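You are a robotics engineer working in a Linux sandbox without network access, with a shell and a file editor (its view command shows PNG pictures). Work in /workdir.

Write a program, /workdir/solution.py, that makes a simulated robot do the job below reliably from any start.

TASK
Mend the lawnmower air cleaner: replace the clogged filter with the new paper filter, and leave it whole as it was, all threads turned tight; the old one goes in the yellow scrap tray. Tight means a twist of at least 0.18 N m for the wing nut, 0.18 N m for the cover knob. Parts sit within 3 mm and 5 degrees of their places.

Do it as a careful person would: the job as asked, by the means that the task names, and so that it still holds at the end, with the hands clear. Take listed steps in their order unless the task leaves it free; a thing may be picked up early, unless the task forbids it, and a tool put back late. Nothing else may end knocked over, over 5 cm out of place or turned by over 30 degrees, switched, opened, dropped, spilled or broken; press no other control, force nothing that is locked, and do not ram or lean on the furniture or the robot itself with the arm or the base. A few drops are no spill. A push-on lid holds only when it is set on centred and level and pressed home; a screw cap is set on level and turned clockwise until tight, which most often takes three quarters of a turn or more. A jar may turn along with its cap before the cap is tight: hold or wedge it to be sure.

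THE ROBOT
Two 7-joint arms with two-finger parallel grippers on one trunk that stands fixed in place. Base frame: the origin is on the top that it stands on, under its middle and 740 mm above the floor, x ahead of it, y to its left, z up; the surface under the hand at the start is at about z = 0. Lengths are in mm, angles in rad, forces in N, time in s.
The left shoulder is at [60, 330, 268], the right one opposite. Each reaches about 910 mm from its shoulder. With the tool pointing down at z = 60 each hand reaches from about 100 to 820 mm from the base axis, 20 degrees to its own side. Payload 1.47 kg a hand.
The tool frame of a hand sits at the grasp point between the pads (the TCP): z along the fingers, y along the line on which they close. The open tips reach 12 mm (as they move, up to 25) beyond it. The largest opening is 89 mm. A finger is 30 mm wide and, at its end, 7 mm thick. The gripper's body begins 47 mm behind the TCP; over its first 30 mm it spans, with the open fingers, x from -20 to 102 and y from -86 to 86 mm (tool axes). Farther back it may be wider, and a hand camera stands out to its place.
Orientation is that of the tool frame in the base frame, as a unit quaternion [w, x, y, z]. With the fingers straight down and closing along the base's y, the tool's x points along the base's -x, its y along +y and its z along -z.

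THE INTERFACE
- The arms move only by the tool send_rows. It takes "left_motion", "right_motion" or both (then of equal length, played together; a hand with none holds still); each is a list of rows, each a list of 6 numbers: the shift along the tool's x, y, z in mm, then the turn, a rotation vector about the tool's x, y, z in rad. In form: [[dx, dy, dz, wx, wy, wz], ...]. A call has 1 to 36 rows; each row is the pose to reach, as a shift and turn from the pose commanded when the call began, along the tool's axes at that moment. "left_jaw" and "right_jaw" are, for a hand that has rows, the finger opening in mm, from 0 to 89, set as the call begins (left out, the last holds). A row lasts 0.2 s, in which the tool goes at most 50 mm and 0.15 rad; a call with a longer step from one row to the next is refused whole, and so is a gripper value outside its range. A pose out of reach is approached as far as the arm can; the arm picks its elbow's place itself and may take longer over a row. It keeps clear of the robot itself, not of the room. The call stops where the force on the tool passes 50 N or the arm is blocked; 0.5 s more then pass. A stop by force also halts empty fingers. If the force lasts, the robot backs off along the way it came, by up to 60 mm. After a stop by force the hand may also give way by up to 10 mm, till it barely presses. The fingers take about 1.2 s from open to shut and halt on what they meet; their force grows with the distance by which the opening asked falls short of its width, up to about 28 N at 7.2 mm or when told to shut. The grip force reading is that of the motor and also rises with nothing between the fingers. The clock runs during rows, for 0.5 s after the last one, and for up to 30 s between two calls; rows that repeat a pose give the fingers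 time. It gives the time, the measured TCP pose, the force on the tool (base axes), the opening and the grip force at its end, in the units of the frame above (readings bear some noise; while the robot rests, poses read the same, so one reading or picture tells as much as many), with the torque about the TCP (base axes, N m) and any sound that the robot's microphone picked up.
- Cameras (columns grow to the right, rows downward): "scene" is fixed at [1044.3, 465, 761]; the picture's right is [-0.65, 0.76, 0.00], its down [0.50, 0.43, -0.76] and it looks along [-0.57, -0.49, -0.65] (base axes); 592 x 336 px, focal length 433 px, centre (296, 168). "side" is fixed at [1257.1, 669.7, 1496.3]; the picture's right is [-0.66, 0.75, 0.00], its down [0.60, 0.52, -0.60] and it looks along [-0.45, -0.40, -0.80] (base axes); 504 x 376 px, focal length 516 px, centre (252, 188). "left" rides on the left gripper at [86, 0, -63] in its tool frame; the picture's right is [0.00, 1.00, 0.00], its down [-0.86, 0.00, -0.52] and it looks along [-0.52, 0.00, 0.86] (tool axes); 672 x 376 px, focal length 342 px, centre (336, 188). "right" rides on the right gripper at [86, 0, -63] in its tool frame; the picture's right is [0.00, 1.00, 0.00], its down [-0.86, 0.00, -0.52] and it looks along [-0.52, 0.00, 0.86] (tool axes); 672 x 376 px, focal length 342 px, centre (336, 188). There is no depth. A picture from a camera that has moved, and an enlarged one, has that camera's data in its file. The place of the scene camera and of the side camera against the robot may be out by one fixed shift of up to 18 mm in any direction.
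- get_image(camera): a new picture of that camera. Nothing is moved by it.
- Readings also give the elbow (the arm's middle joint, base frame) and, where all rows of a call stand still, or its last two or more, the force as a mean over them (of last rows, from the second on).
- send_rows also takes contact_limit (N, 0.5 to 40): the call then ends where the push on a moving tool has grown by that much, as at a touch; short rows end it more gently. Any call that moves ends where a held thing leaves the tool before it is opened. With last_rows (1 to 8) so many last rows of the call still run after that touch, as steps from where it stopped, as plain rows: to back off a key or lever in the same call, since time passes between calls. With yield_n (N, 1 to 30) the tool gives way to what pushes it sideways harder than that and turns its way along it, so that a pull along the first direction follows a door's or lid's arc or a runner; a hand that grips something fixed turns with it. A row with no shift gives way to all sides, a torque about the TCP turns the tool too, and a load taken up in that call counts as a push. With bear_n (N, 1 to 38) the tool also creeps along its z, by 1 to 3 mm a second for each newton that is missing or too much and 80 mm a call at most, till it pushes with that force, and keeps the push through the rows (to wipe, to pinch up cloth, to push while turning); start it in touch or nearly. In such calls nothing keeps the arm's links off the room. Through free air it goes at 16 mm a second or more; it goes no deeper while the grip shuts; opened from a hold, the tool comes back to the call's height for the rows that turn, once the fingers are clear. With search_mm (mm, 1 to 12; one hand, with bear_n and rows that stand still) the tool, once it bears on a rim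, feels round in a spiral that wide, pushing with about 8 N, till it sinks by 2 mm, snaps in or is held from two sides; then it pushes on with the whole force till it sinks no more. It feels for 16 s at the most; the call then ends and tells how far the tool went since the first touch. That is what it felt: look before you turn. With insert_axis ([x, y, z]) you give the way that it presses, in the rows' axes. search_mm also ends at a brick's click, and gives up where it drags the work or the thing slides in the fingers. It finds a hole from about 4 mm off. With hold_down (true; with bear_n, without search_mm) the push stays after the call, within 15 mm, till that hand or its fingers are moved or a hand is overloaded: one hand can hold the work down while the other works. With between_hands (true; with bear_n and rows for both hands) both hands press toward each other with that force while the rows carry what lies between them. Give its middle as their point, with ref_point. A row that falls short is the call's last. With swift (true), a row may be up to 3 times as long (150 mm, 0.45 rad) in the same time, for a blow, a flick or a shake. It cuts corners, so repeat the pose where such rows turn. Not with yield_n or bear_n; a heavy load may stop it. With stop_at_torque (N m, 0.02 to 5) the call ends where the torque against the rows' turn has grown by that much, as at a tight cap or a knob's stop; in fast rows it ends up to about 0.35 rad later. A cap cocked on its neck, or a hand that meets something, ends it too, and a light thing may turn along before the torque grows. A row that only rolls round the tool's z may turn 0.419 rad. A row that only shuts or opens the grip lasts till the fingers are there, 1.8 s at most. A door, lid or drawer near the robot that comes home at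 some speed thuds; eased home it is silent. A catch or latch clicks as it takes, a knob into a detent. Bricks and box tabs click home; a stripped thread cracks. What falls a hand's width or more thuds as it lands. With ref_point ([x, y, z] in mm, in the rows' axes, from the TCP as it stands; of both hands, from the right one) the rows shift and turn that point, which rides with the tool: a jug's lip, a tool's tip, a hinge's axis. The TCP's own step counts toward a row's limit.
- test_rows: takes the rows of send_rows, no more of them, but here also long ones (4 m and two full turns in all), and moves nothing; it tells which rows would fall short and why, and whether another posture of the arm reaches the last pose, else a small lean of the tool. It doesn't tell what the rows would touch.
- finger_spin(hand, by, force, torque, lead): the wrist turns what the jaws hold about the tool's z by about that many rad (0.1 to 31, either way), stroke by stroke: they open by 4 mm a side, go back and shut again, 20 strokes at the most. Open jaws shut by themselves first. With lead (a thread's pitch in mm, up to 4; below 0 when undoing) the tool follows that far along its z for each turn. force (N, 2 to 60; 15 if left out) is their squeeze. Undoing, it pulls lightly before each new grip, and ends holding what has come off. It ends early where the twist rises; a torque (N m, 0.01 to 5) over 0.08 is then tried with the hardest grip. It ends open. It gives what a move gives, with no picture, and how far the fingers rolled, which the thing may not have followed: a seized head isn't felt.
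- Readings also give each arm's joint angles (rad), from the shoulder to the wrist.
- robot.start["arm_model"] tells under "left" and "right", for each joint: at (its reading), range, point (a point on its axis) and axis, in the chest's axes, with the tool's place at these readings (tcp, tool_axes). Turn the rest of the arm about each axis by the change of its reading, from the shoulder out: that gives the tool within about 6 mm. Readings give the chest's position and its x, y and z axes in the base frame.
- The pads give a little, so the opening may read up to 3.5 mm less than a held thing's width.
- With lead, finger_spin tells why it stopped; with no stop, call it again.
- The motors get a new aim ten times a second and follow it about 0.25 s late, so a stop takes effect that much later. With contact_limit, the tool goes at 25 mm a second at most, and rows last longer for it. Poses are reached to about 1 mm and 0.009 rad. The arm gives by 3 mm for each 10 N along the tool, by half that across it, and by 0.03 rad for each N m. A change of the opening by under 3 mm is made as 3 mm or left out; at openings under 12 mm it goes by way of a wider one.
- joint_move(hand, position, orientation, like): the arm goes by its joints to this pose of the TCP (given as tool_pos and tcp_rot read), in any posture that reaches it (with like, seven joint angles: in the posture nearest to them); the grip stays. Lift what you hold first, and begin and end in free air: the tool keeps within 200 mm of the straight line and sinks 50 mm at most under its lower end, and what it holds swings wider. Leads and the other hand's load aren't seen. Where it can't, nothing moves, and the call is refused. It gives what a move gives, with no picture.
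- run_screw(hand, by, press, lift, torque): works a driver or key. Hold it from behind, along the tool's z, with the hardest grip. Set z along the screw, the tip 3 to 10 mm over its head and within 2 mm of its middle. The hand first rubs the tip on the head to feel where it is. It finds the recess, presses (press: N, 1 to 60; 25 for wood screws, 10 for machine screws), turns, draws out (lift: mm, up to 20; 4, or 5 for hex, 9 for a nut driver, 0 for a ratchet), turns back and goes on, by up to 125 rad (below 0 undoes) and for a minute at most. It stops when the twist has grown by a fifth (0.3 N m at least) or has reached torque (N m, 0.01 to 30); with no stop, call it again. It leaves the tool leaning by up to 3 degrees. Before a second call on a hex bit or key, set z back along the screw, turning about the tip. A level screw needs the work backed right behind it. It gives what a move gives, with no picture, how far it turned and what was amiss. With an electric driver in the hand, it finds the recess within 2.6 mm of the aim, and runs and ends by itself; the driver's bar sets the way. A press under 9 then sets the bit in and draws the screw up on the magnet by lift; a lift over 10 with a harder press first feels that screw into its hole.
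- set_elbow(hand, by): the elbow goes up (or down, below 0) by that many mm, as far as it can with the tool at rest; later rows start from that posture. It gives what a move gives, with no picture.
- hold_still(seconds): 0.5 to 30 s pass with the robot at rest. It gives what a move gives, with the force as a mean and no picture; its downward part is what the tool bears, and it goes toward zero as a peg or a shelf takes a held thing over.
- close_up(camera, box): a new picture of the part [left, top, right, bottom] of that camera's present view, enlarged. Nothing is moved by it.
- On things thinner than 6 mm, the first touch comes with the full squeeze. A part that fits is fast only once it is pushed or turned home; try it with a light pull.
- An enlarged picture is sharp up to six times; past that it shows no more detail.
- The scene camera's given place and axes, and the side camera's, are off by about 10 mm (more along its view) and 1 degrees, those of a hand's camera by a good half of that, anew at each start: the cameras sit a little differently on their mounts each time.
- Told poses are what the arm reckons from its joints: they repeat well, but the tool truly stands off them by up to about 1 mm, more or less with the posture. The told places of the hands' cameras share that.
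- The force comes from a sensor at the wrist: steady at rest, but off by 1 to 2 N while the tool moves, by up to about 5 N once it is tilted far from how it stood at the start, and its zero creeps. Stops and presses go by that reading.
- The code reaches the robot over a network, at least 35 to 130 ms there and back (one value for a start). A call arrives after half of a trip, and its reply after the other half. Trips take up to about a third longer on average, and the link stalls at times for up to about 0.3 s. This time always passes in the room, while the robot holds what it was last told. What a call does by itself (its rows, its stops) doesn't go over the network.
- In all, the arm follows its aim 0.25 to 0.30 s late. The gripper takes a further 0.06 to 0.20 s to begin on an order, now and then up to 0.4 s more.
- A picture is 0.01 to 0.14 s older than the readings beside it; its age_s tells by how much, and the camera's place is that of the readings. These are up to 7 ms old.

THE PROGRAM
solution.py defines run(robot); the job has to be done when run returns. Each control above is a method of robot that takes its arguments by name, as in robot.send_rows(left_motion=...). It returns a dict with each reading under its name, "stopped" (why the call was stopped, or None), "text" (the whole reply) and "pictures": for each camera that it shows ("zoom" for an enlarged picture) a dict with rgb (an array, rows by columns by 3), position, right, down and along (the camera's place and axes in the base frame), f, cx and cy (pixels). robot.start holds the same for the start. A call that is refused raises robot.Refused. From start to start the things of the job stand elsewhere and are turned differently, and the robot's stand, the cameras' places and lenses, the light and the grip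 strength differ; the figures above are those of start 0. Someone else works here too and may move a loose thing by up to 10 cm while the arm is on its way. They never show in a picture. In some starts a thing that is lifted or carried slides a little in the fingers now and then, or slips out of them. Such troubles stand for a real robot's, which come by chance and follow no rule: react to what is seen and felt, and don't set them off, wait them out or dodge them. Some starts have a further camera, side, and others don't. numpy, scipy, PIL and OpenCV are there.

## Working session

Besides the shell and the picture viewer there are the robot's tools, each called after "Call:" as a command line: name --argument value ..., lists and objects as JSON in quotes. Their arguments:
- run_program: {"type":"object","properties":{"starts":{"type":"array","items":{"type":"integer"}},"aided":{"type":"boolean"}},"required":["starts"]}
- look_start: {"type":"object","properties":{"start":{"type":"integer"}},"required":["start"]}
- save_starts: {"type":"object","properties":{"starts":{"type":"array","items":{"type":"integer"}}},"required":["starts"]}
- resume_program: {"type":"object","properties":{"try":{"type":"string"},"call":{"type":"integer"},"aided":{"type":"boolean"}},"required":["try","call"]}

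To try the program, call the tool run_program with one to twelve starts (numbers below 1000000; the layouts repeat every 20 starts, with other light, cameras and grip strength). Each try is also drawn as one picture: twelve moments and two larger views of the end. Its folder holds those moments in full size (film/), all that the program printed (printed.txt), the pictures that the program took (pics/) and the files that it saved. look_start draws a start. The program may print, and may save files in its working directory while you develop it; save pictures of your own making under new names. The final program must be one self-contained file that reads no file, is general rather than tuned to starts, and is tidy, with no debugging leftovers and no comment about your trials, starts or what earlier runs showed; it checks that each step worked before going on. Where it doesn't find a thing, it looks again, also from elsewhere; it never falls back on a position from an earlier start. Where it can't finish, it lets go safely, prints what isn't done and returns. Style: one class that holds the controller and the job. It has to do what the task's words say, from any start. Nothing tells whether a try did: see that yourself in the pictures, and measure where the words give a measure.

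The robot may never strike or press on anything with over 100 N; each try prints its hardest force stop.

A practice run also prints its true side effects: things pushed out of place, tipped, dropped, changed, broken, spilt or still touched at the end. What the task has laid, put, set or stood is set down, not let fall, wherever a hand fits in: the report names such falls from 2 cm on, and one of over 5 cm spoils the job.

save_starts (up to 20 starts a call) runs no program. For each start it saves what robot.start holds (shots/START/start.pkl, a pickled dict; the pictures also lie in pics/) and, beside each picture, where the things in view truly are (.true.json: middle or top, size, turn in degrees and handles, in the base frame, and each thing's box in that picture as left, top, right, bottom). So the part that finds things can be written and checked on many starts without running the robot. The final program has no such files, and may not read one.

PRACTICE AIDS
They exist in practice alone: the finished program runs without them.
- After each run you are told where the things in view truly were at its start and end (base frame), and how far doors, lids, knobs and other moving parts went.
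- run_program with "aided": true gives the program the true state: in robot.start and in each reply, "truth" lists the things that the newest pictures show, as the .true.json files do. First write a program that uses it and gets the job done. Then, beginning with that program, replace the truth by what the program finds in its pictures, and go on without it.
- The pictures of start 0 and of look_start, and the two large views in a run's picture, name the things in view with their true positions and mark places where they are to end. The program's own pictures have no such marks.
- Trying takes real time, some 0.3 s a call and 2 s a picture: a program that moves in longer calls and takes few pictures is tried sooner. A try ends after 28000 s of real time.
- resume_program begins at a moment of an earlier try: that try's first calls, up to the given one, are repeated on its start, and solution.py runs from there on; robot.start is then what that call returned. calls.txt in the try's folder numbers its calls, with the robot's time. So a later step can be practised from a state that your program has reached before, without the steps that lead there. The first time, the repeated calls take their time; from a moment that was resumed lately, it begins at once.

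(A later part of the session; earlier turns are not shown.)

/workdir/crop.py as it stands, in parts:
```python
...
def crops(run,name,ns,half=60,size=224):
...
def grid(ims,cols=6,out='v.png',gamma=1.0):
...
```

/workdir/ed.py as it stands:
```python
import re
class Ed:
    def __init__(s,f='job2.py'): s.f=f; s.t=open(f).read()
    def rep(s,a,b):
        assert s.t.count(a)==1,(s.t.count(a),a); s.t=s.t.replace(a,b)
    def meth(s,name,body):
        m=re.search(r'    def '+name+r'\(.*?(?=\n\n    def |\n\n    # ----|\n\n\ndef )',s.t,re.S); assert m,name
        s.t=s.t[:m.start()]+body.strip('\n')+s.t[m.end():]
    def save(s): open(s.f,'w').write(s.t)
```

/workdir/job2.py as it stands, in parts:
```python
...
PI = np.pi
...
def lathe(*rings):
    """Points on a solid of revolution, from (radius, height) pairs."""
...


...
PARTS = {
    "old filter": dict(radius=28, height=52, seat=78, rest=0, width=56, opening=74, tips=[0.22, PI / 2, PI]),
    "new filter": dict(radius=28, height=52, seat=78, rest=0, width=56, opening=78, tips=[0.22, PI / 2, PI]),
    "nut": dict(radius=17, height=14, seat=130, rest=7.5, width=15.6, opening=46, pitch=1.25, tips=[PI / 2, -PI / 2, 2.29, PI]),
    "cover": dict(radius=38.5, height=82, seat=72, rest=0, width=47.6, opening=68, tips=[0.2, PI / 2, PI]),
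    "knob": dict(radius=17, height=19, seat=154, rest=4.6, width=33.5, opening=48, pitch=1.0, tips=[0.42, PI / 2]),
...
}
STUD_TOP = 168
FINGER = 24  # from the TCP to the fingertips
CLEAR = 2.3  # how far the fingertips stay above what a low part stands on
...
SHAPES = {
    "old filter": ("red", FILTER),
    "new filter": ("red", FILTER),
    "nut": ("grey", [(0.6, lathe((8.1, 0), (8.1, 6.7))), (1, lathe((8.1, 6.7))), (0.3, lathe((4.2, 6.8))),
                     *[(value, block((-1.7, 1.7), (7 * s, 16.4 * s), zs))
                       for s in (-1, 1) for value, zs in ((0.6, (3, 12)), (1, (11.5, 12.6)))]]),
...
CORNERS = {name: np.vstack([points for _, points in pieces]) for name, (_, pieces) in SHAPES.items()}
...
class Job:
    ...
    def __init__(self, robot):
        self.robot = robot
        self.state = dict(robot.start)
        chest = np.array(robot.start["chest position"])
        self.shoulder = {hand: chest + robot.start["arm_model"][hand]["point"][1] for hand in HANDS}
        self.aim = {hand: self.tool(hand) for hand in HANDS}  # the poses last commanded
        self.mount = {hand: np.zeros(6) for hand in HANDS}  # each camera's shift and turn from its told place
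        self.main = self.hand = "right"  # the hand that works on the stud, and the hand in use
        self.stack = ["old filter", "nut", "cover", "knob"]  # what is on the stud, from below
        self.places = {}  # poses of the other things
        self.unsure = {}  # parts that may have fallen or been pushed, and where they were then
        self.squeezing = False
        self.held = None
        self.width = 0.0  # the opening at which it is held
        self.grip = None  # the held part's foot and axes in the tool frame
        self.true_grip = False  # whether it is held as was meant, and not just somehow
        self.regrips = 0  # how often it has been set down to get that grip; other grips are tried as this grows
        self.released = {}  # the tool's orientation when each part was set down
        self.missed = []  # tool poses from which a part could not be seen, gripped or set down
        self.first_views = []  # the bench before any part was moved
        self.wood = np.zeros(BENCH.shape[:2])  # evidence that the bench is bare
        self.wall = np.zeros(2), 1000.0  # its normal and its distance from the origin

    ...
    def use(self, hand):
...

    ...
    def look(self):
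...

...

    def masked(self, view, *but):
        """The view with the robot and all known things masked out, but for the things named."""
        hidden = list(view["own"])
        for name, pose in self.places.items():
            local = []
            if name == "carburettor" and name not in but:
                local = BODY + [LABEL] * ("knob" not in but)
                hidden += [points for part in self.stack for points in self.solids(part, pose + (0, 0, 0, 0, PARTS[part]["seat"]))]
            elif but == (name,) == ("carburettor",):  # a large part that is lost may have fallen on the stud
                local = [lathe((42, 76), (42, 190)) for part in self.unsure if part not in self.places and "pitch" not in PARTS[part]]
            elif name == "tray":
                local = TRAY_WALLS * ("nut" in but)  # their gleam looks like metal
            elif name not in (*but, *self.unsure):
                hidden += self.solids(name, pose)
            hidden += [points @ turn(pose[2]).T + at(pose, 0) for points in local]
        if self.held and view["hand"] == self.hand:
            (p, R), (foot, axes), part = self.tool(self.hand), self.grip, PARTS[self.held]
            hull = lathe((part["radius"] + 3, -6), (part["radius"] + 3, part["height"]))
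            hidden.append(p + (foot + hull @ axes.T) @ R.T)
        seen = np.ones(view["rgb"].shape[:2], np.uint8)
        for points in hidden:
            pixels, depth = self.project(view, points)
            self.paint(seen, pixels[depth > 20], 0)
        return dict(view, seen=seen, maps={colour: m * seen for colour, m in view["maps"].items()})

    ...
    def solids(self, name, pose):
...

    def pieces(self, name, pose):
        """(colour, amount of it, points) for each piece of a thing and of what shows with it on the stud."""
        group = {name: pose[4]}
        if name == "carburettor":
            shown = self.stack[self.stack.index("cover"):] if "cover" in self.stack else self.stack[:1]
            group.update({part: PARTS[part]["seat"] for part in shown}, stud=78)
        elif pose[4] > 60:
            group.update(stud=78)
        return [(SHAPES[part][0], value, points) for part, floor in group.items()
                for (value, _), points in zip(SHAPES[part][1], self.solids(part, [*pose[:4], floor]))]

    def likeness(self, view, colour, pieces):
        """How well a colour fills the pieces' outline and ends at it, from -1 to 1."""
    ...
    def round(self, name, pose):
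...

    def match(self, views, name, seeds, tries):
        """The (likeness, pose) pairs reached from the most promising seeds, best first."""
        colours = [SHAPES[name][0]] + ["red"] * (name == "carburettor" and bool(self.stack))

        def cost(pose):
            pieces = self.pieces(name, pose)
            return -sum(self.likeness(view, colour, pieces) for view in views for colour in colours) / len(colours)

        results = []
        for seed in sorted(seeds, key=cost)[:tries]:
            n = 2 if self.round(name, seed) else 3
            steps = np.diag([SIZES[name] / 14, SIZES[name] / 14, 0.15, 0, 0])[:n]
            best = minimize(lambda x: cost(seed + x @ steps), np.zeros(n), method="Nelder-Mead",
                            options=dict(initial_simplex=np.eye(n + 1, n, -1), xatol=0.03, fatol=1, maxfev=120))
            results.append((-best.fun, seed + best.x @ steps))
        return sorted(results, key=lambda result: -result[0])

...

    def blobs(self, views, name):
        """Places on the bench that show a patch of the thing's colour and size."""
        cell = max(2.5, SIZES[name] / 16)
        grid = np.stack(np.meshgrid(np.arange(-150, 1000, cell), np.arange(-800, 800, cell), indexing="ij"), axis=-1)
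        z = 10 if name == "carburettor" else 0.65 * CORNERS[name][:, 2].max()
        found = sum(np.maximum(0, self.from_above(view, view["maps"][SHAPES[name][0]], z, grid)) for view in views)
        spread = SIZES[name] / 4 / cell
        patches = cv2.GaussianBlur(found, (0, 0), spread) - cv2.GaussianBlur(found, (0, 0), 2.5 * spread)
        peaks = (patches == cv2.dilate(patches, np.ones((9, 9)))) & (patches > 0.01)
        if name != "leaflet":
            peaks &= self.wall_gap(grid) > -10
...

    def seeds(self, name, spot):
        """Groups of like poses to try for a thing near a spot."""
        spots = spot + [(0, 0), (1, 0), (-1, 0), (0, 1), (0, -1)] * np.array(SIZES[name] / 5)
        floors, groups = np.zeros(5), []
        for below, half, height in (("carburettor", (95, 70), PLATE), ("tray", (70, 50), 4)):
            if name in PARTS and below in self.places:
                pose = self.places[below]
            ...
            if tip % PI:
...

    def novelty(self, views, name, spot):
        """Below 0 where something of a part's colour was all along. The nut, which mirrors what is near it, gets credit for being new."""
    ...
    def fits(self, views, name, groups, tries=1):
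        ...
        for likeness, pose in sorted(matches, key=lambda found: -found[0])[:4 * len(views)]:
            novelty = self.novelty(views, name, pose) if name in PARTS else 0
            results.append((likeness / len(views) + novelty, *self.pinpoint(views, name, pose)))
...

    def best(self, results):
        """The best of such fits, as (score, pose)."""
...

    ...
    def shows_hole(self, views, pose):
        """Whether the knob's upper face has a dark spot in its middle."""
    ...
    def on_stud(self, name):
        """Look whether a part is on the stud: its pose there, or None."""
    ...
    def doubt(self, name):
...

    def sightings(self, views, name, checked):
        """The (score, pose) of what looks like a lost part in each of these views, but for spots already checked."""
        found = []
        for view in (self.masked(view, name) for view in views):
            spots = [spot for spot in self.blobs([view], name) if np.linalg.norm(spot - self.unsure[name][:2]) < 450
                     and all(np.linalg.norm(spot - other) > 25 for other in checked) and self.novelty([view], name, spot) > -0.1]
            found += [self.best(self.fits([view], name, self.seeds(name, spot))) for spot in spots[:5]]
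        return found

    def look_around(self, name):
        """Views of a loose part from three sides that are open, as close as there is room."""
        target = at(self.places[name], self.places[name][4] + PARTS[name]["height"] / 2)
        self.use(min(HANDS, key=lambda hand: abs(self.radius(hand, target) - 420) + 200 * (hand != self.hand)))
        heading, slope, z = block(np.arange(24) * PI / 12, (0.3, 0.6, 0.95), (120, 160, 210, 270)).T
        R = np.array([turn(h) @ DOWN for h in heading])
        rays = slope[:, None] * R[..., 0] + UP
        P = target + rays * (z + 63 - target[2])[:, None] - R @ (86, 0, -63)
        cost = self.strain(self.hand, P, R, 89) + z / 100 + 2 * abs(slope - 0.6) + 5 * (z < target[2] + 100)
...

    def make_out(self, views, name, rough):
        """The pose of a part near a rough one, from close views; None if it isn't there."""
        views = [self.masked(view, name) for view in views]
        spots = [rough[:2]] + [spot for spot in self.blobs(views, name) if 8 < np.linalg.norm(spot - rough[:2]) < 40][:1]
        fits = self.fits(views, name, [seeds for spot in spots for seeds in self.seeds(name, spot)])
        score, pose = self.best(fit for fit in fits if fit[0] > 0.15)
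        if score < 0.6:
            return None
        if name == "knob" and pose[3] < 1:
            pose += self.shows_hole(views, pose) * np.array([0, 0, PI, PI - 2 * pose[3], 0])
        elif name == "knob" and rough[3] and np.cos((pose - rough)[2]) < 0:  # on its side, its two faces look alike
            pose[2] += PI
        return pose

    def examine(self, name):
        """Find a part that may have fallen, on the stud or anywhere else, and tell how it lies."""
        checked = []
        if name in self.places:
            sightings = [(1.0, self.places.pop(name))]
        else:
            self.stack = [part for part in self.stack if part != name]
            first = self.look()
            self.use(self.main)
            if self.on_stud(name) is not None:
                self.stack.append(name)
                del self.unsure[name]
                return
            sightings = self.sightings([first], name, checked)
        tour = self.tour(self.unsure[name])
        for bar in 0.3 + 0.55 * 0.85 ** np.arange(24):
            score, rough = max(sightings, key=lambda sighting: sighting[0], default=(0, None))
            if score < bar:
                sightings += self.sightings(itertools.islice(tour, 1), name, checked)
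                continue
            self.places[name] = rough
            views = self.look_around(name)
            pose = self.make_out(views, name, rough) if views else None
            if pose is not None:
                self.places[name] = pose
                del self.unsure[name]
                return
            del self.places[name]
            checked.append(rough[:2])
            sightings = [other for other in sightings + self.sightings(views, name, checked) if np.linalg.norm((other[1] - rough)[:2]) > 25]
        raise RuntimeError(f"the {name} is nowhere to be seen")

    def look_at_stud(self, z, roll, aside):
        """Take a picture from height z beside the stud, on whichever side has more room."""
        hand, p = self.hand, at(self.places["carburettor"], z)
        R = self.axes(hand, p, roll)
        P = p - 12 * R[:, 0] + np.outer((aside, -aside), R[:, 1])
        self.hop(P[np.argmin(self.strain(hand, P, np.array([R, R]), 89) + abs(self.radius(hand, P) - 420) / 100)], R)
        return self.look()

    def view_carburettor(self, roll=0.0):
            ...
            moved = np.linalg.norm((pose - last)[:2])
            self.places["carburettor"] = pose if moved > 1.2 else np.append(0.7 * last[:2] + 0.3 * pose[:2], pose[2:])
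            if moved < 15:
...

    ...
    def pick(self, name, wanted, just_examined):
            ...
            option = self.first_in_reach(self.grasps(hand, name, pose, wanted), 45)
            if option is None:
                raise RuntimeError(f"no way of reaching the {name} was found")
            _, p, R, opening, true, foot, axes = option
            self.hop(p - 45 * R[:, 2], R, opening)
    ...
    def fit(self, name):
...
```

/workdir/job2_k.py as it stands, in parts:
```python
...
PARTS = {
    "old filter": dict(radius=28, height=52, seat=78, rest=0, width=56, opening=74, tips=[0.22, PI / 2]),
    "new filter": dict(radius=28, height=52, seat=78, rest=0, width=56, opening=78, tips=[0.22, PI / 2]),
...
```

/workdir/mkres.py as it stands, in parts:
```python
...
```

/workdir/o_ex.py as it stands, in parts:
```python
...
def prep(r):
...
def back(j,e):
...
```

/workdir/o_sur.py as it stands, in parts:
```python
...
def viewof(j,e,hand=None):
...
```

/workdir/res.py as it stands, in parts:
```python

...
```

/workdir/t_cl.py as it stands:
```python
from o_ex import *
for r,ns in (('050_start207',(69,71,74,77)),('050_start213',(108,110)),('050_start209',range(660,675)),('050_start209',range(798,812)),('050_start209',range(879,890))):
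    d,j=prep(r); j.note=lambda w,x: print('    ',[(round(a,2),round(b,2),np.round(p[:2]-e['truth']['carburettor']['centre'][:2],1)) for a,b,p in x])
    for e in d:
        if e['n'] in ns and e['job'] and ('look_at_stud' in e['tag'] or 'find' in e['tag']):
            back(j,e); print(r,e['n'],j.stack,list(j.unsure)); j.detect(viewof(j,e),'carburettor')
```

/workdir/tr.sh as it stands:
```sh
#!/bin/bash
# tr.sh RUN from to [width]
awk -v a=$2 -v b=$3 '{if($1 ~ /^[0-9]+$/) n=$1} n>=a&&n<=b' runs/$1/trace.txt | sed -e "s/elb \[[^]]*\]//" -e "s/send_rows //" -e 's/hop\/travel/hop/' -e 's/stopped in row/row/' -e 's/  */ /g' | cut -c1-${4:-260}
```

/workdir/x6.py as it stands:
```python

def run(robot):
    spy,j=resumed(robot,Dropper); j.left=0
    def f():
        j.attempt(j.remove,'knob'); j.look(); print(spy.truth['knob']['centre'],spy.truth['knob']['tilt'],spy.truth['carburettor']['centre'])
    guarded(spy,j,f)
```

```bash
cd /workdir && cp job2.py job2_l.py && cat > p26.py <<'EOF'
from ed import *
e=Ed()
e.rep('''opening=74, tips=[0.22, PI / 2, PI]),''','''opening=74, tips=[0.22, PI / 2]),''')
e.rep('''        self.released = {}  # the tool's''','''        self.searches = 0  # how often a part has been sought since one was last lifted
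        self.released = {}  # the tool's''')
e.rep('''            elif but == (name,) == ("carburettor",):  # a large part that is lost may have fallen on the stud
                local = [lathe((42, 76), (42, 190)) for part in self.unsure if part not in self.places and "pitch" not in PARTS[part]]
''','''            elif but == (name,) == ("carburettor",):
                local = [lathe((42, 76), (42, 190))] * self.stack_in_doubt()
''')
e.rep('''    def masked(self, view, *but):''','''    def stack_in_doubt(self):
        """Whether a large part is lost, and so may have fallen on the stud."""
        return any(part not in self.places and "pitch" not in PARTS[part] for part in self.unsure)

    def masked(self, view, *but):''')
e.rep('''(name == "carburettor" and bool(self.stack))''','''(name == "carburettor" and bool(self.stack) and not self.stack_in_doubt())''')
e.meth('pieces','''
    def pieces(self, name, pose):
        """(colour, amount of it, points) for each piece of a thing and of what shows with it on the stud."""
        group = {name: pose}
        if name == "carburettor":
            shown = self.stack[self.stack.index("cover"):] if "cover" in self.stack else self.stack[:1]
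            group.update({part: [*pose[:4], PARTS[part]["seat"]] for part in shown}, stud=[*pose[:4], BASE])
        elif pose[4] >= PERCH:
            group.update(stud=[*self.places["carburettor"][:4], BASE])
        return [(SHAPES[part][0], value, points) for part, place in group.items()
                for (value, _), points in zip(SHAPES[part][1], self.solids(part, place))]
''')
e.rep('''STUD_TOP = 168
''','''BASE, STUD_TOP = 78, 168  # heights of the stud's foot and top
PERCH = 60  # what rests higher than this is up on the carburettor
''')
e.rep('''    def blobs(self, views, name):
        """Places on the bench that show a patch of the thing's colour and size."""''','''    def blobs(self, views, name, perch=0):
        """Places on the bench, or at the height of a perch, that show a patch of the thing's colour and size."""''')
e.rep('''else 0.65 * CORNERS[name][:, 2].max()''','''else perch + 0.65 * CORNERS[name][:, 2].max()''')
e.rep('''    def seeds(self, name, spot):''','''    def seeds(self, name, spot, perch=0):''')
e.rep('''        floors, groups = np.zeros(5), []''','''        floors, groups = np.full(5, perch), []''')
e.rep('''            if name in PARTS and below in self.places:''','''            if name in PARTS and below in self.places and not perch:''')
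e.rep('''self.novelty(views, name, pose) if name in PARTS else 0''','''self.novelty(views, name, pose) if name in PARTS and pose[4] < PERCH else 0''')
e.meth('sightings','''
    def sightings(self, views, name, checked):
        """The (score, pose) of what looks like a lost part in each of these views, but for spots already checked."""
        found = []
        for view in (self.masked(view, name) for view in views):
            spots = [spot for spot in self.blobs([view], name) if np.linalg.norm(spot - self.unsure[name][:2]) < 450
                     and all(np.linalg.norm(spot - other) > 25 for other in checked) and self.novelty([view], name, spot) > -0.1]
            found += [self.best(self.fits([view], name, self.seeds(name, spot))) for spot in spots[:5]]
        return found

    def perched(self, view, name):
        """Sightings of a small part that lies beside the stud, on top of what is on it."""
        perch = max((PARTS[part]["seat"] + PARTS[part]["height"] for part in self.stack if "pitch" not in PARTS[part]), default=BASE)
        views = [self.masked(view, name, "carburettor")]
        spots = [spot for spot in self.blobs(views, name, perch) if np.linalg.norm(spot - self.places["carburettor"][:2]) < 30]
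        return [self.best(self.fits(views, name, self.seeds(name, spot, perch))) for spot in spots[:2]]
''')
e.meth('make_out','''
    def make_out(self, views, name, rough):
        """The pose of a part near a rough one, from close views; None if it isn't there."""
        perch = rough[4] * (rough[4] >= PERCH)
        views = [self.masked(view, name, *["carburettor"] * bool(perch)) for view in views]
        spots = [rough[:2]] + [spot for spot in self.blobs(views, name, perch) if 8 < np.linalg.norm(spot - rough[:2]) < 40][:1]
        fits = self.fits(views, name, [seeds for spot in spots for seeds in self.seeds(name, spot, perch)])
        score, pose = self.best(fit for fit in fits if fit[0] > 0.15)
        if score < 0.6:
            return None
        if name == "knob" and pose[3] < 1:
            pose += self.shows_hole(views, pose) * np.array([0, 0, PI, PI - 2 * pose[3], 0])
        elif name in ("knob", "new filter") and pose[3] == rough[3] == PI / 2:  # on its side, its two ends look alike
            pose[2] += PI * (np.cos((pose - rough)[2]) < 0)
        return pose
''')
e.meth('examine','''
    def examine(self, name):
        """Find a part that may have fallen, on the stud or anywhere else, and tell how it lies."""
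        self.searches += 1
        last, checked = self.places.pop(name, None), []
        if last is not None and self.searches % 4:
            sightings = [(1.0, last)]
        else:
            checked += [] if last is None else [last[:2]]  # what can never be lifted there is taken for a look-alike
            self.stack = [part for part in self.stack if part != name]
            sightings = self.sightings([self.look()], name, checked)
            self.use(self.main)
            if self.on_stud(name) is not None:
                self.stack.append(name)
                del self.unsure[name]
                return
            if "pitch" in PARTS[name]:
                sightings += self.perched(self.look(), name)
        tour, bar = self.tour(self.unsure[name]), 0.85
        for _ in range(44):
            score, rough = max(sightings, key=lambda sighting: sighting[0], default=(0, None))
            if score < bar:
                sightings += self.sightings(itertools.islice(tour, 1), name, checked)
                bar -= 0.15 * (bar - 0.3)
                continue
            self.places[name] = rough
            views = self.look_around(name)
            pose = self.make_out(views, name, rough) if views else None
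            if pose is not None:
                self.places[name] = pose
                del self.unsure[name]
                return
            del self.places[name]
            checked.append(rough[:2])
            bar += 0.08
            sightings += [(score - np.linalg.norm((pose - rough)[:2]) / 1500, pose) for score, pose in self.sightings(views, name, checked)]
            sightings = [other for other in sightings if np.linalg.norm((other[1] - rough)[:2]) > 25]
        raise RuntimeError(f"the {name} is nowhere to be seen")
''')
e.rep('''            if option is None:
                raise RuntimeError(f"no way of reaching''','''            if option is None:
                self.doubt(name)
                raise RuntimeError(f"no way of reaching''')
e.rep('''        self.missed = []
        if off_stud:''','''        self.missed, self.searches = [], 0
        if off_stud:''')
e.save()
EOF
python p26.py && grep -n "78" job2.py | head -20; cat o_wall.py | head -40; python t_cl.py
```

```text
49:    "old filter": dict(radius=28, height=52, seat=78, rest=0, width=56, opening=74, tips=[0.22, PI / 2]),
50:    "new filter": dict(radius=28, height=52, seat=78, rest=0, width=56, opening=78, tips=[0.22, PI / 2, PI]),
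64:BASE, STUD_TOP = 78, 168  # heights of the stud's foot and top
98:        lathe((43, 68), (43, 78)), lathe((6, 78), (6, STUD_TOP))]
import sys,glob
from o_sur import *
def restore(j,e):
    for k,v in e['job'].items(): setattr(j,k,pickle.loads(pickle.dumps(v)))
    j.state.update(e['state'])
def survey_views(j,d):
    views=[viewof(j,e,e['tag'][6:]) for e in d if e['tag'] in('start left','start right')]
    sv=[e for e in d if e['tag']=='survey']
    return views+[viewof(j,e,HANDS[i%2]) for i,e in enumerate(sv)]
def wall(j,views):
    pose=j.places['leaflet']; views=[j.masked(v) for v in views]
    t,dd=np.meshgrid(np.arange(-800,800,10.),np.arange(110,210,2.))
    best=[]
    for a in pose[2]+np.arange(-0.26,0.26,0.01):
        R=turn(a); grid=at(pose,0)+t[...,None]*R[:,0]+dd[...,None]*R[:,1]; tot=0
        for v in views:
            px,depth=j.project(v,grid); px[depth<20]=-9; px=px.astype(np.float32)
            seen=cv2.erode(cv2.remap(cv2.erode(v['seen'],np.ones((19,19))),px,None,cv2.INTER_NEAREST),np.ones((9,3)))[2:-2]
            lg=np.log(cv2.remap(v['rgb'],px,None,cv2.INTER_LINEAR)+4)
            tot=tot+(np.clip((lg[:-4]-lg[4:])[...,1]-0.15,0,.5)*seen).sum(axis=1)
        best.append((tot.max(),a,dd[2+tot.argmax(),0]))
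    return max(best),np.median([b[0] for b in best])
if __name__=='__main__':
  ims=[]
  for r in sorted(glob.glob('runs/02[23]_*')):
    run=r[5:]; d=ds.load(run); j=mk(int(run.split('start')[1])); views=survey_views(j,d)
    restore(j,[e for e in d if 'unscrew' in e['tag']][0]); t0=time.time()
    (s,a,dist),med=wall(j,views); pose=j.places['leaflet']
    print(run,round(s),round(med),'leaflet',round(np.degrees(pose[2])),'wall',round(np.degrees(a),1),dist,'offset',round(pose[:2]@turn(a)[:2,1]+dist),round(time.time()-t0,1))
    g=np.stack(np.meshgrid(np.arange(-150,1100,4.),np.arange(-900,900,4.),indexing='ij'),-1); acc=np.zeros(g.shape[:2]+(3,),np.float32); n=np.zeros(g.shape[:2],np.float32)
    for v in views:
        px,dep=j.project(v,np.dstack([g,0*g[...,0]])); px[dep<20]=-9; px=px.astype('f4'); w=cv2.remap(j.masked(v)['seen'],px,None,0)
        acc+=cv2.remap(v['rgb'],px,None,1)*w[...,None]; n+=w
    im=np.clip(1.4*acc/np.maximum(n,1)[...,None],0,255).astype('u1'); P=lambda p:(int((p[1]+900)/4),int((p[0]+150)/4)); c=pose[:2]+dist*turn(a)[:2,1]
    for t in np.arange(-900,900,60): cv2.circle(im,P(c+t*turn(a)[:2,0]),1,(0,255,255),-1)
    ims.append(im[::-1,::-1].copy())
  ims=ims[:12]
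  cv2.imwrite('v.png',np.vstack([np.hstack(ims[i:i+3]) for i in range(0,len(ims),3)])[...,::-1])
050_start207 69 ['old filter', 'nut'] ['cover']
     [(np.float64(0.41), np.float64(0.32), array([0.7, 2.9])), (np.float64(0.4), np.float64(0.32), array([0.7, 2.9]))]
050_start207 71 ['old filter', 'nut'] ['cover']
     [(np.float64(0.31), np.float64(0.32), array([3.4, 3.8])), (np.float64(0.3), np.float64(0.32), array([3.7, 6.2]))]
050_start207 74 ['old filter', 'nut'] ['cover']
     [(np.float64(0.41), np.float64(0.23), array([3.5, 0.5])), (np.float64(0.41), np.float64(0.23), array([3.5, 0.5]))]
050_start207 77 ['old filter', 'nut'] ['cover']
     [(np.float64(0.42), np.float64(0.25), array([0.4, 3.4])), (np.float64(0.42), np.float64(0.25), array([0.2, 3.5]))]
050_start213 108 ['old filter', 'nut'] ['cover']
     [(np.float64(0.34), np.float64(0.29), array([1.3, 0.6])), (np.float64(0.34), np.float64(0.29), array([1.3, 0.3]))]
050_start213 110 ['old filter', 'nut'] ['cover']
     [(np.float64(0.38), np.float64(0.26), array([ 4.1, -0.7])), (np.float64(0.38), np.float64(0.24), array([4.2, 0.1]))]
050_start209 666 ['old filter', 'nut'] ['cover']
     [(np.float64(0.42), np.float64(0.33), array([-0.3,  0.5])), (np.float64(0.42), np.float64(0.33), array([-0.3,  0.5]))]
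050_start209 803 [] ['new filter']
     [(np.float64(0.34), np.float64(0.24), array([-1.3,  1.3])), (np.float64(0.34), np.float64(0.24), array([-1.7,  1.6]))]
050_start209 884 [] ['new filter']
     [(np.float64(0.35), np.float64(0.28), array([-1.9,  1.1])), (np.float64(0.35), np.float64(0.28), array([-1.9,  1.1]))]
```

```bash
cd /workdir && python - <<'EOF'
from ed import *
e=Ed()
e.rep('''pose if moved > 1.2 else''','''pose if moved > 1.2 + 7 * self.stack_in_doubt() else''')
e.save()
EOF
./tr.sh 050_start209 56 80 200; cat > t_pe.py <<'EOF'
from o_ex import *
d,j=prep('050_start209'); j.note=lambda w,x: print('    ',w,[(round(float(a),2),round(float(b),2),np.round(p[:2]-e['truth']['knob']['centre'][:2],1),np.round(p[2:],2)) for a,b,p in x] if w!='hole' else x)
ims=[]
for e in d:
    if e['job'] and 60<e['n']<570 and 'look_at_stud' in e['tag']:
        back(j,e); j.places.pop('knob',None); print(e['n'],e['truth']['knob']['centre'],e['truth']['knob']['tilt'],e['truth']['knob']['yaw'],j.stack); print([(round(s,2)) for s,p in j.perched(viewof(j,e),'knob')])
        if len(ims)<6: ims+=crops('050_start209','knob',[e['n']],90)
grid(ims,6,gamma=0.7)
EOF
python t_pe.py
```

```text
56 161.4 l remove/fetch/unscrew/slide [248. -38.2 180.3] lean 0.0 q [-0. 0.9 -2.3] F [0.2, 0.0, 0.0] Tz 0.0 w 48.3 None 
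57 162.8 l fetch/unscrew/shut/jaws [248.1 -37.1 180.1] lean 0.0 q [-0. 0.9 -2.3] F [0.6, 2.8, 1.0] Tz 0.02 w 33.6 None 
58 168.8 l remove/fetch/unscrew [249.3 -34.3 181.5] lean 0.01 q [0. 1. 2.3] F [3.1, 6.9, -1.4] Tz 0.0 w 33.6 knob in-hand [-3. -0. 12.] tilt 1 yaw -149.0 
59 169.7 l remove/fetch/unscrew/slide [249.3 -34.6 187.6] lean 0.01 q [0. 1. 2.3] F [2.5, 4.9, -2.9] Tz -0.01 w 33.6 knob in-hand [-3. -0. 12.] tilt 1 yaw -149.0 
60 170.7 l unscrew/lift/<genexpr>/slide [247.5 -37.8 200.7] lean 0.0 q [0. 1. 2.3] F [0.2, -0.2, -0.5] Tz 0.0 w 33.6 knob in-hand [-3. 1. 12.] tilt 0 yaw -150.0 
61 171.5 l fetch/unscrew/lift/travel [247.7 -37.9 209.7] lean 0.0 q [0. 1. 2.3] F [0.2, -0.1, -0.5] Tz 0.0 w 33.6 knob in-hand [-3. 0. 12.] tilt 0 yaw -150.0 
62 173.3 l remove/set_down/hop [313.9 -74.2 222.5] lean 0.0 q [-0. 1.1 2.3] F [0.2, 0.0, -0.1] Tz -0.01 w 53.1 knob in-hand [ 4. -74. 50.] tilt 40 yaw -160.0 
TROUBLE slip
63 174.9 l recover/jaws [314.1 -74.1 222.1] lean 0.0 q [-0. 1.1 2.3] F [0.0, 0.1, -0.3] Tz 0.0 w 0.0 knob in-hand [ 4. -74. 50.] tilt 40 yaw -160.0 
64 179.4 hold_still l recover [314.1 -74.1 222.1] lean 0.0 q [-0. 1.1 2.3] F [-0.1, -0.1, -0.1] Tz -0.01 w 0.0 knob in-hand [ 4. -74. 50.] tilt 40 yaw -160.0 
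65 181.2 l recover/jaws [314.1 -74.1 222. ] lean 0.0 q [-0. 1.1 2.3] F [0.1, -0.1, -0.2] Tz -0.01 w 45.6 None 
66 get_image fetch/examine/examine/look taken
67 185.8 l view_carburettor/look_at_stud/hop [242.2 -27.5 227.9] lean 0.01 q [ 0. 1.1 -0. ] F [-0.1, -0.1, -0.3] Tz 0.0 w 45.6 None 
68 get_image on_stud/view_carburettor/look_at_stud/look taken
 NOTE carburettor 0.61 0.22 d[-1.8 -0.1] h261/-99.0 tip0.0 z0 | 0.60 0.22 d[-1.8 -0.1] h261/-99.0 tip0.0 z0
 NOTE knob -1.00 0.09 d[ 2.5 10.2] h0/-160.0 tip0.0 z158
 NOTE knob 0.29 0.19 d[-134. -113.6] h253/-160.0 tip0.4 z0 | 0.29 0.19 d[-134.2 -113.7] h253/-160.0 tip0.4 z0 | 0.25 0.29 d[-127. -107.] h235/-160.0 tip1.6 z0 | 0.25 0.26 d[-127.5 -107.4] h237/-160.0 
 NOTE knob 0.16 0.16 d[-164.2 -81.4] h271/-160.0 tip0.4 z0 | 0.16 0.16 d[-164.3 -81.4] h270/-160.0 tip0.4 z0 | 0.13 0.09 d[-170.5 -88.6] h82/-160.0 tip0.4 z0 | 0.13 0.09 d[-170.4 -88.4] h84/-160.0 tip
 NOTE knob 0.18 0.07 d[29.5 20.3] h190/-160.0 tip1.6 z12 | 0.17 0.06 d[32. 21.1] h364/-160.0 tip1.6 z12 | 0.06 0.06 d[23.4 20.1] h170/-160.0 tip0.4 z12 | 0.05 0.05 d[25.2 20.3] h12/-160.0 tip0.4 z12
 NOTE knob 0.20 0.10 d[86. 17.8] h-9/-160.0 tip1.6 z0 | 0.19 0.10 d[85.8 14.3] h-10/-160.0 tip1.6 z12 | 0.19 0.14 d[83.7 14.5] h171/-160.0 tip1.6 z12 | 0.18 0.12 d[83.4 15.1] h172/-160.0 tip1.6 z0
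 NOTE knob 0.09 0.16 d[-187.9 42.3] h139/-160.0 tip0.4 z0 | 0.01 0.14 d[-190.1 43. ] h171/-160.0 tip1.6 z0 | 0.08 0.17 d[-187.8 41.8] h347/-160.0 tip1.6 z0 | 0.00 0.12 d[-197.3 42.8] h-0/-160.0 tip0.0
69 test_rows sightings/<genexpr>/tour/reaches every row is in reach
70 191.8 l <genexpr>/tour/hop [314.2 -73.9 320.1] lean 0.01 q [-0. 1.4 -1.6] F [-0.2, -0.1, -0.2] Tz -0.01 w 88.8 None 
71 get_image sightings/<genexpr>/tour/look taken
 NOTE knob 0.24 0.19 d[ 22.6 -31.8] h4/-160.0 tip1.6 z12 | 0.02 0.19 d[ 21.1 -43.9] h182/-160.0 tip1.6 z12 | 0.21 0.21 d[ 22.8 -41.1] h362/-160.0 tip1.6 z12 | 0.17 0.19 d[ 20.8 -42. ] h183/-160.0 tip1
72 test_rows examine/look_around/first_in_reach/reaches every row is in reach
73 198.6 l examine/look_around/hop [ 180.2 -119. 210.2] lean 0.0 q [-0. 1. 1.8] F [0.0, 0.1, 0.1] Tz -0.01 w 88.8 None 
74 get_image examine/examine/look_around/look taken
75 test_rows examine/look_around/first_in_reach/reaches every row is in reach
76 206.5 l examine/look_around/hop [ 17. -97.3 160.2] lean 0.0 q [ 0. 0.9 -2. ] F [0.2, -0.2, 0.1] Tz -0.01 w 88.8 None 
77 get_image examine/examine/look_around/look taken
78 test_rows examine/look_around/first_in_reach/reaches every row is in reach
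79 213.2 l examine/look_around/hop [ 276.9 -197.1 210.4] lean 0.0 q [0. 1.2 0.9] F [0.1, 0.4, -0.2] Tz 0.0 w 88.8 None 
80 get_image examine/examine/look_around/look taken
 NOTE knob -0.00 0.01 d[-109.5 -88.9] h252/-160.0 tip1.6 z0 | -0.00 0.02 d[-134.7 -93.6] h81/-160.0 tip1.6 z0 | -0.00 0.01 d[-137.8 -104.7] h122/-160.0 tip1.6 z0 | -0.00 0.01 d[-123.9 -110.2] h299/-16
 NOTE knob 0.14 0.20 d[-192.6 61.6] h221/-160.0 tip1.6 z0 | 0.14 0.20 d[-190.3 62.5] h38/-160.0 tip1.6 z0 | 0.05 0.18 d[-195.2 60.1] h349/-160.0 tip0.4 z0 | 0.05 0.16 d[-195.1 59.4] h-7/-160.0 tip0.4 
 NOTE knob 0.09 0.00 d[ 12.7 -60.7] h171/-160.0 tip1.6 z12 | 0.14 0.00 d[ 15.9 -61.1] h356/-160.0 tip1.6 z12 | 0.03 0.08 d[ 9.3 -64.9] h248/-160.0 tip0.4 z12 | 0.03 0.09 d[ 6.5 -65.6] h24/-160.0 tip0.
 NOTE knob 0.21 0.37 d[-77.2 62. ] h354/-160.0 tip0.4 z0 | 0.15 0.27 d[-76.9 62.7] h0/-160.0 tip0.0 z0 | 0.15 0.30 d[-103. 74.7] h89/-160.0 tip1.6 z12 | 0.14 0.25 d[-87.1 58.8] h216/-160.0 tip0.4 z0
 NOTE knob 0.19 0.28 d[-78.1 87. ] h349/-160.0 tip0.4 z0 | 0.17 0.30 d[-78.1 88.4] h348/-160.0 tip0.4 z0 | 0.16 0.29 d[-87.9 89.9] h87/-160.0 tip1.6 z0 | 0.15 0.29 d[-88. 85.6] h267/-160.0 tip1.6 z0
 NOTE knob 0.08 0.02 d[-14.2 -51.6] h244/-160.0 tip1.6 z12 | 0.06 0.00 d[ 1. -51.9] h0/-160.0 tip0.0 z12 | 0.06 0.02 d[-17. -48.5] h-8/-160.0 tip0.4 z12 | 0.05 0.01 d[ -8.4 -50.1] h164/-160.0 tip0.4 z
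 NOTE knob -0.02 0.10 d[-78.3 -45.1] h348/-160.0 tip0.4 z0 | -0.02 0.10 d[-77.5 -44.9] h-18/-160.0 tip0.4 z0 | -0.01 0.07 d[-80.2 -51.8] h29/-160.0 tip1.6 z0 | -0.03 0.06 d[-84.5 -41. ] h87/-160.0 tip
 NOTE knob 0.25 0.06 d[30.8 -9.6] h317/-160.0 tip0.4 z12 | 0.25 0.03 d[30.4 5.3] h120/-160.0 tip0.4 z12 | 0.24 0.05 d[31.1 -8. ] h127/-160.0 tip1.6 z12 | 0.22 0.03 d[26.1 5.6] h81/-160.0 tip0.4 z12
 NOTE knob 0.18 0.11 d[ 24.4 -42.6] h-11/-160.0 tip1.6 z12 | 0.18 0.13 d[ 22.8 -39.2] h168/-160.0 tip1.6 z12 | 0.15 0.13 d[ 23.6 -29.9] h171/-160.0 tip1.6 z12 | 0.14 0.10 d[ 24.9 -33.7] h343/-160.0 ti
 NOTE knob 0.14 0.19 d[79.8 56.3] h-18/-160.0 tip1.6 z0 | 0.14 0.14 d[78.6 64. ] h162/-160.0 tip1.6 z0 | 0.14 0.12 d[78. 63.1] h158/-160.0 tip1.6 z0 | 0.14 0.19 d[79.9 56.9] h342/-160.0 tip1.6 z0
 NOTE knob 0.14 0.23 d[ 56.7 -78.5] h-18/-160.0 tip1.6 z0 | 0.12 0.11 d[ 72.3 -83.2] h346/-160.0 tip1.6 z0 | 0.10 0.08 d[ 66.9 -73.2] h193/-160.0 tip1.6 z12 | 0.08 0.14 d[ 55.6 -77.4] h171/-160.0 tip1
 NOTE knob 0.14 0.11 d[90.2 13.6] h166/-160.0 tip1.6 z0 | 0.12 0.09 d[81.3 13.5] h189/-160.0 tip1.6 z0 | 0.12 0.08 d[81.9 -1. ] h192/-160.0 tip1.6 z12 | 0.11 0.07 d[73.7 4.6] h168/-160.0 tip1.6 z12
68 [245.0, -48.0, 172.0] 40 -160.0 ['old filter', 'nut', 'cover']
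     knob [(0.49, 0.13, array([-6. ,  6.1]), array([  0.,   0., 154.])), (0.48, 0.17, array([-2.5, -0.8]), array([  5.46,   0.42, 154.  ])), (0.47, 0.09, array([-0.1,  0.2]), array([ -0.19,   1.57, 154.  ])), (0.47, 0.11, array([-6.2, -0.4]), array([  3.02,   1.57, 154.  ]))]
[np.float64(0.83)]
432 [245.0, -48.0, 172.0] 40 -160.0 ['old filter', 'nut', 'cover']
     knob [(0.46, 0.19, array([-2.8, -0.3]), array([ -0.65,   0.42, 154.  ])), (0.46, 0.18, array([-2.7, -0.2]), array([  5.64,   0.42, 154.  ])), (0.46, 0.13, array([-7. ,  3.6]), array([  0.,   0., 154.])), (0.43, 0.11, array([ 0.7, -0.1]), array([ -0.16,   1.57, 154.  ]))]
[np.float64(0.84)]
```

```bash
cd /workdir && python mkres.py 050_start209 66 && cat job2.py dbg2.py har2.py res.py x6.py > solution.py && head -3 runs/050_start209/calls.txt && sed -n 64,68p runs/050_start209/calls.txt | cut -c1-150
```

```text
fetch/examine/examine/look {'knob': array([313.82910948, -74.07353558, 221.93929515])} {'leaflet': array([553.7, -85.9,  -1.6,   0. ,   0. ]), 'carburettor': array([247.7, -38.1,   4.5,   0. ,   0. ]), 'tray': array([356.9, 168.4,   1.6,   0. ,   0. ]), 'new filter': array([ 360., -240.,    0.,    0.,    0.])}
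1 7.9 s send_rows
2 15.7 s send_rows
3 15.7 s get_image
64 179.4 s hold_still
65 181.2 s send_rows
66 181.2 s get_image
67 185.8 s send_rows
68 185.9 s get_image
```

Call:
resume_program --try "050_start209" --call 66 --aided true

```text
start 209: the program ran to its end; ended at 667 s after 293 calls; force stops 0; side effects: none; picture: runs/051_start209/film.png
truly, at the start (base frame, mm): mower carburettor middle [248.0, -37.0, 84.0], turned -100.0 degrees; paper filter middle [359.0, -242.0, 26.0], turned 120.0 degrees; air filter cover middle [248.0, -37.0, 113.0], turned -100.0 degrees; cover knob middle [248.0, -37.0, 163.0], turned -100.0 degrees; yellow scrap tray top [358.0, 170.0, 4.0], turned -90.0 degrees; yellow scrap tray middle [358.0, 170.0, 18.0], turned -90.0 degrees; leaflet middle [555.0, -86.0, 133.0], turned -92.0 degrees
truly, at the end (base frame, mm): mower carburettor middle [249.0, -37.0, 84.0], turned -99.0 degrees; paper filter middle [359.0, -242.0, 26.0], turned 120.0 degrees; air filter cover middle [248.0, -37.0, 113.0], turned -99.0 degrees; cover knob middle [381.0, -110.0, 10.0], turned 161.0 degrees; yellow scrap tray top [358.0, 170.0, 4.0], turned -90.0 degrees; leaflet middle [555.0, -86.0, 133.0], turned -92.0 degrees; yellow scrap tray middle [358.0, 170.0, 18.0], turned -90.0 degrees; pliers middle [48.0, 150.0, 8.0], turned -92.0 degrees
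 {c126 a pose was out of reach} {c239 a pose was out of reach} 40P(!est 24 d1 c257) 0[381.0, -110.0, 10.0] 0 [249.0, -37.0, 84.0]
calls 292 sim 666.5 cpu 103
```

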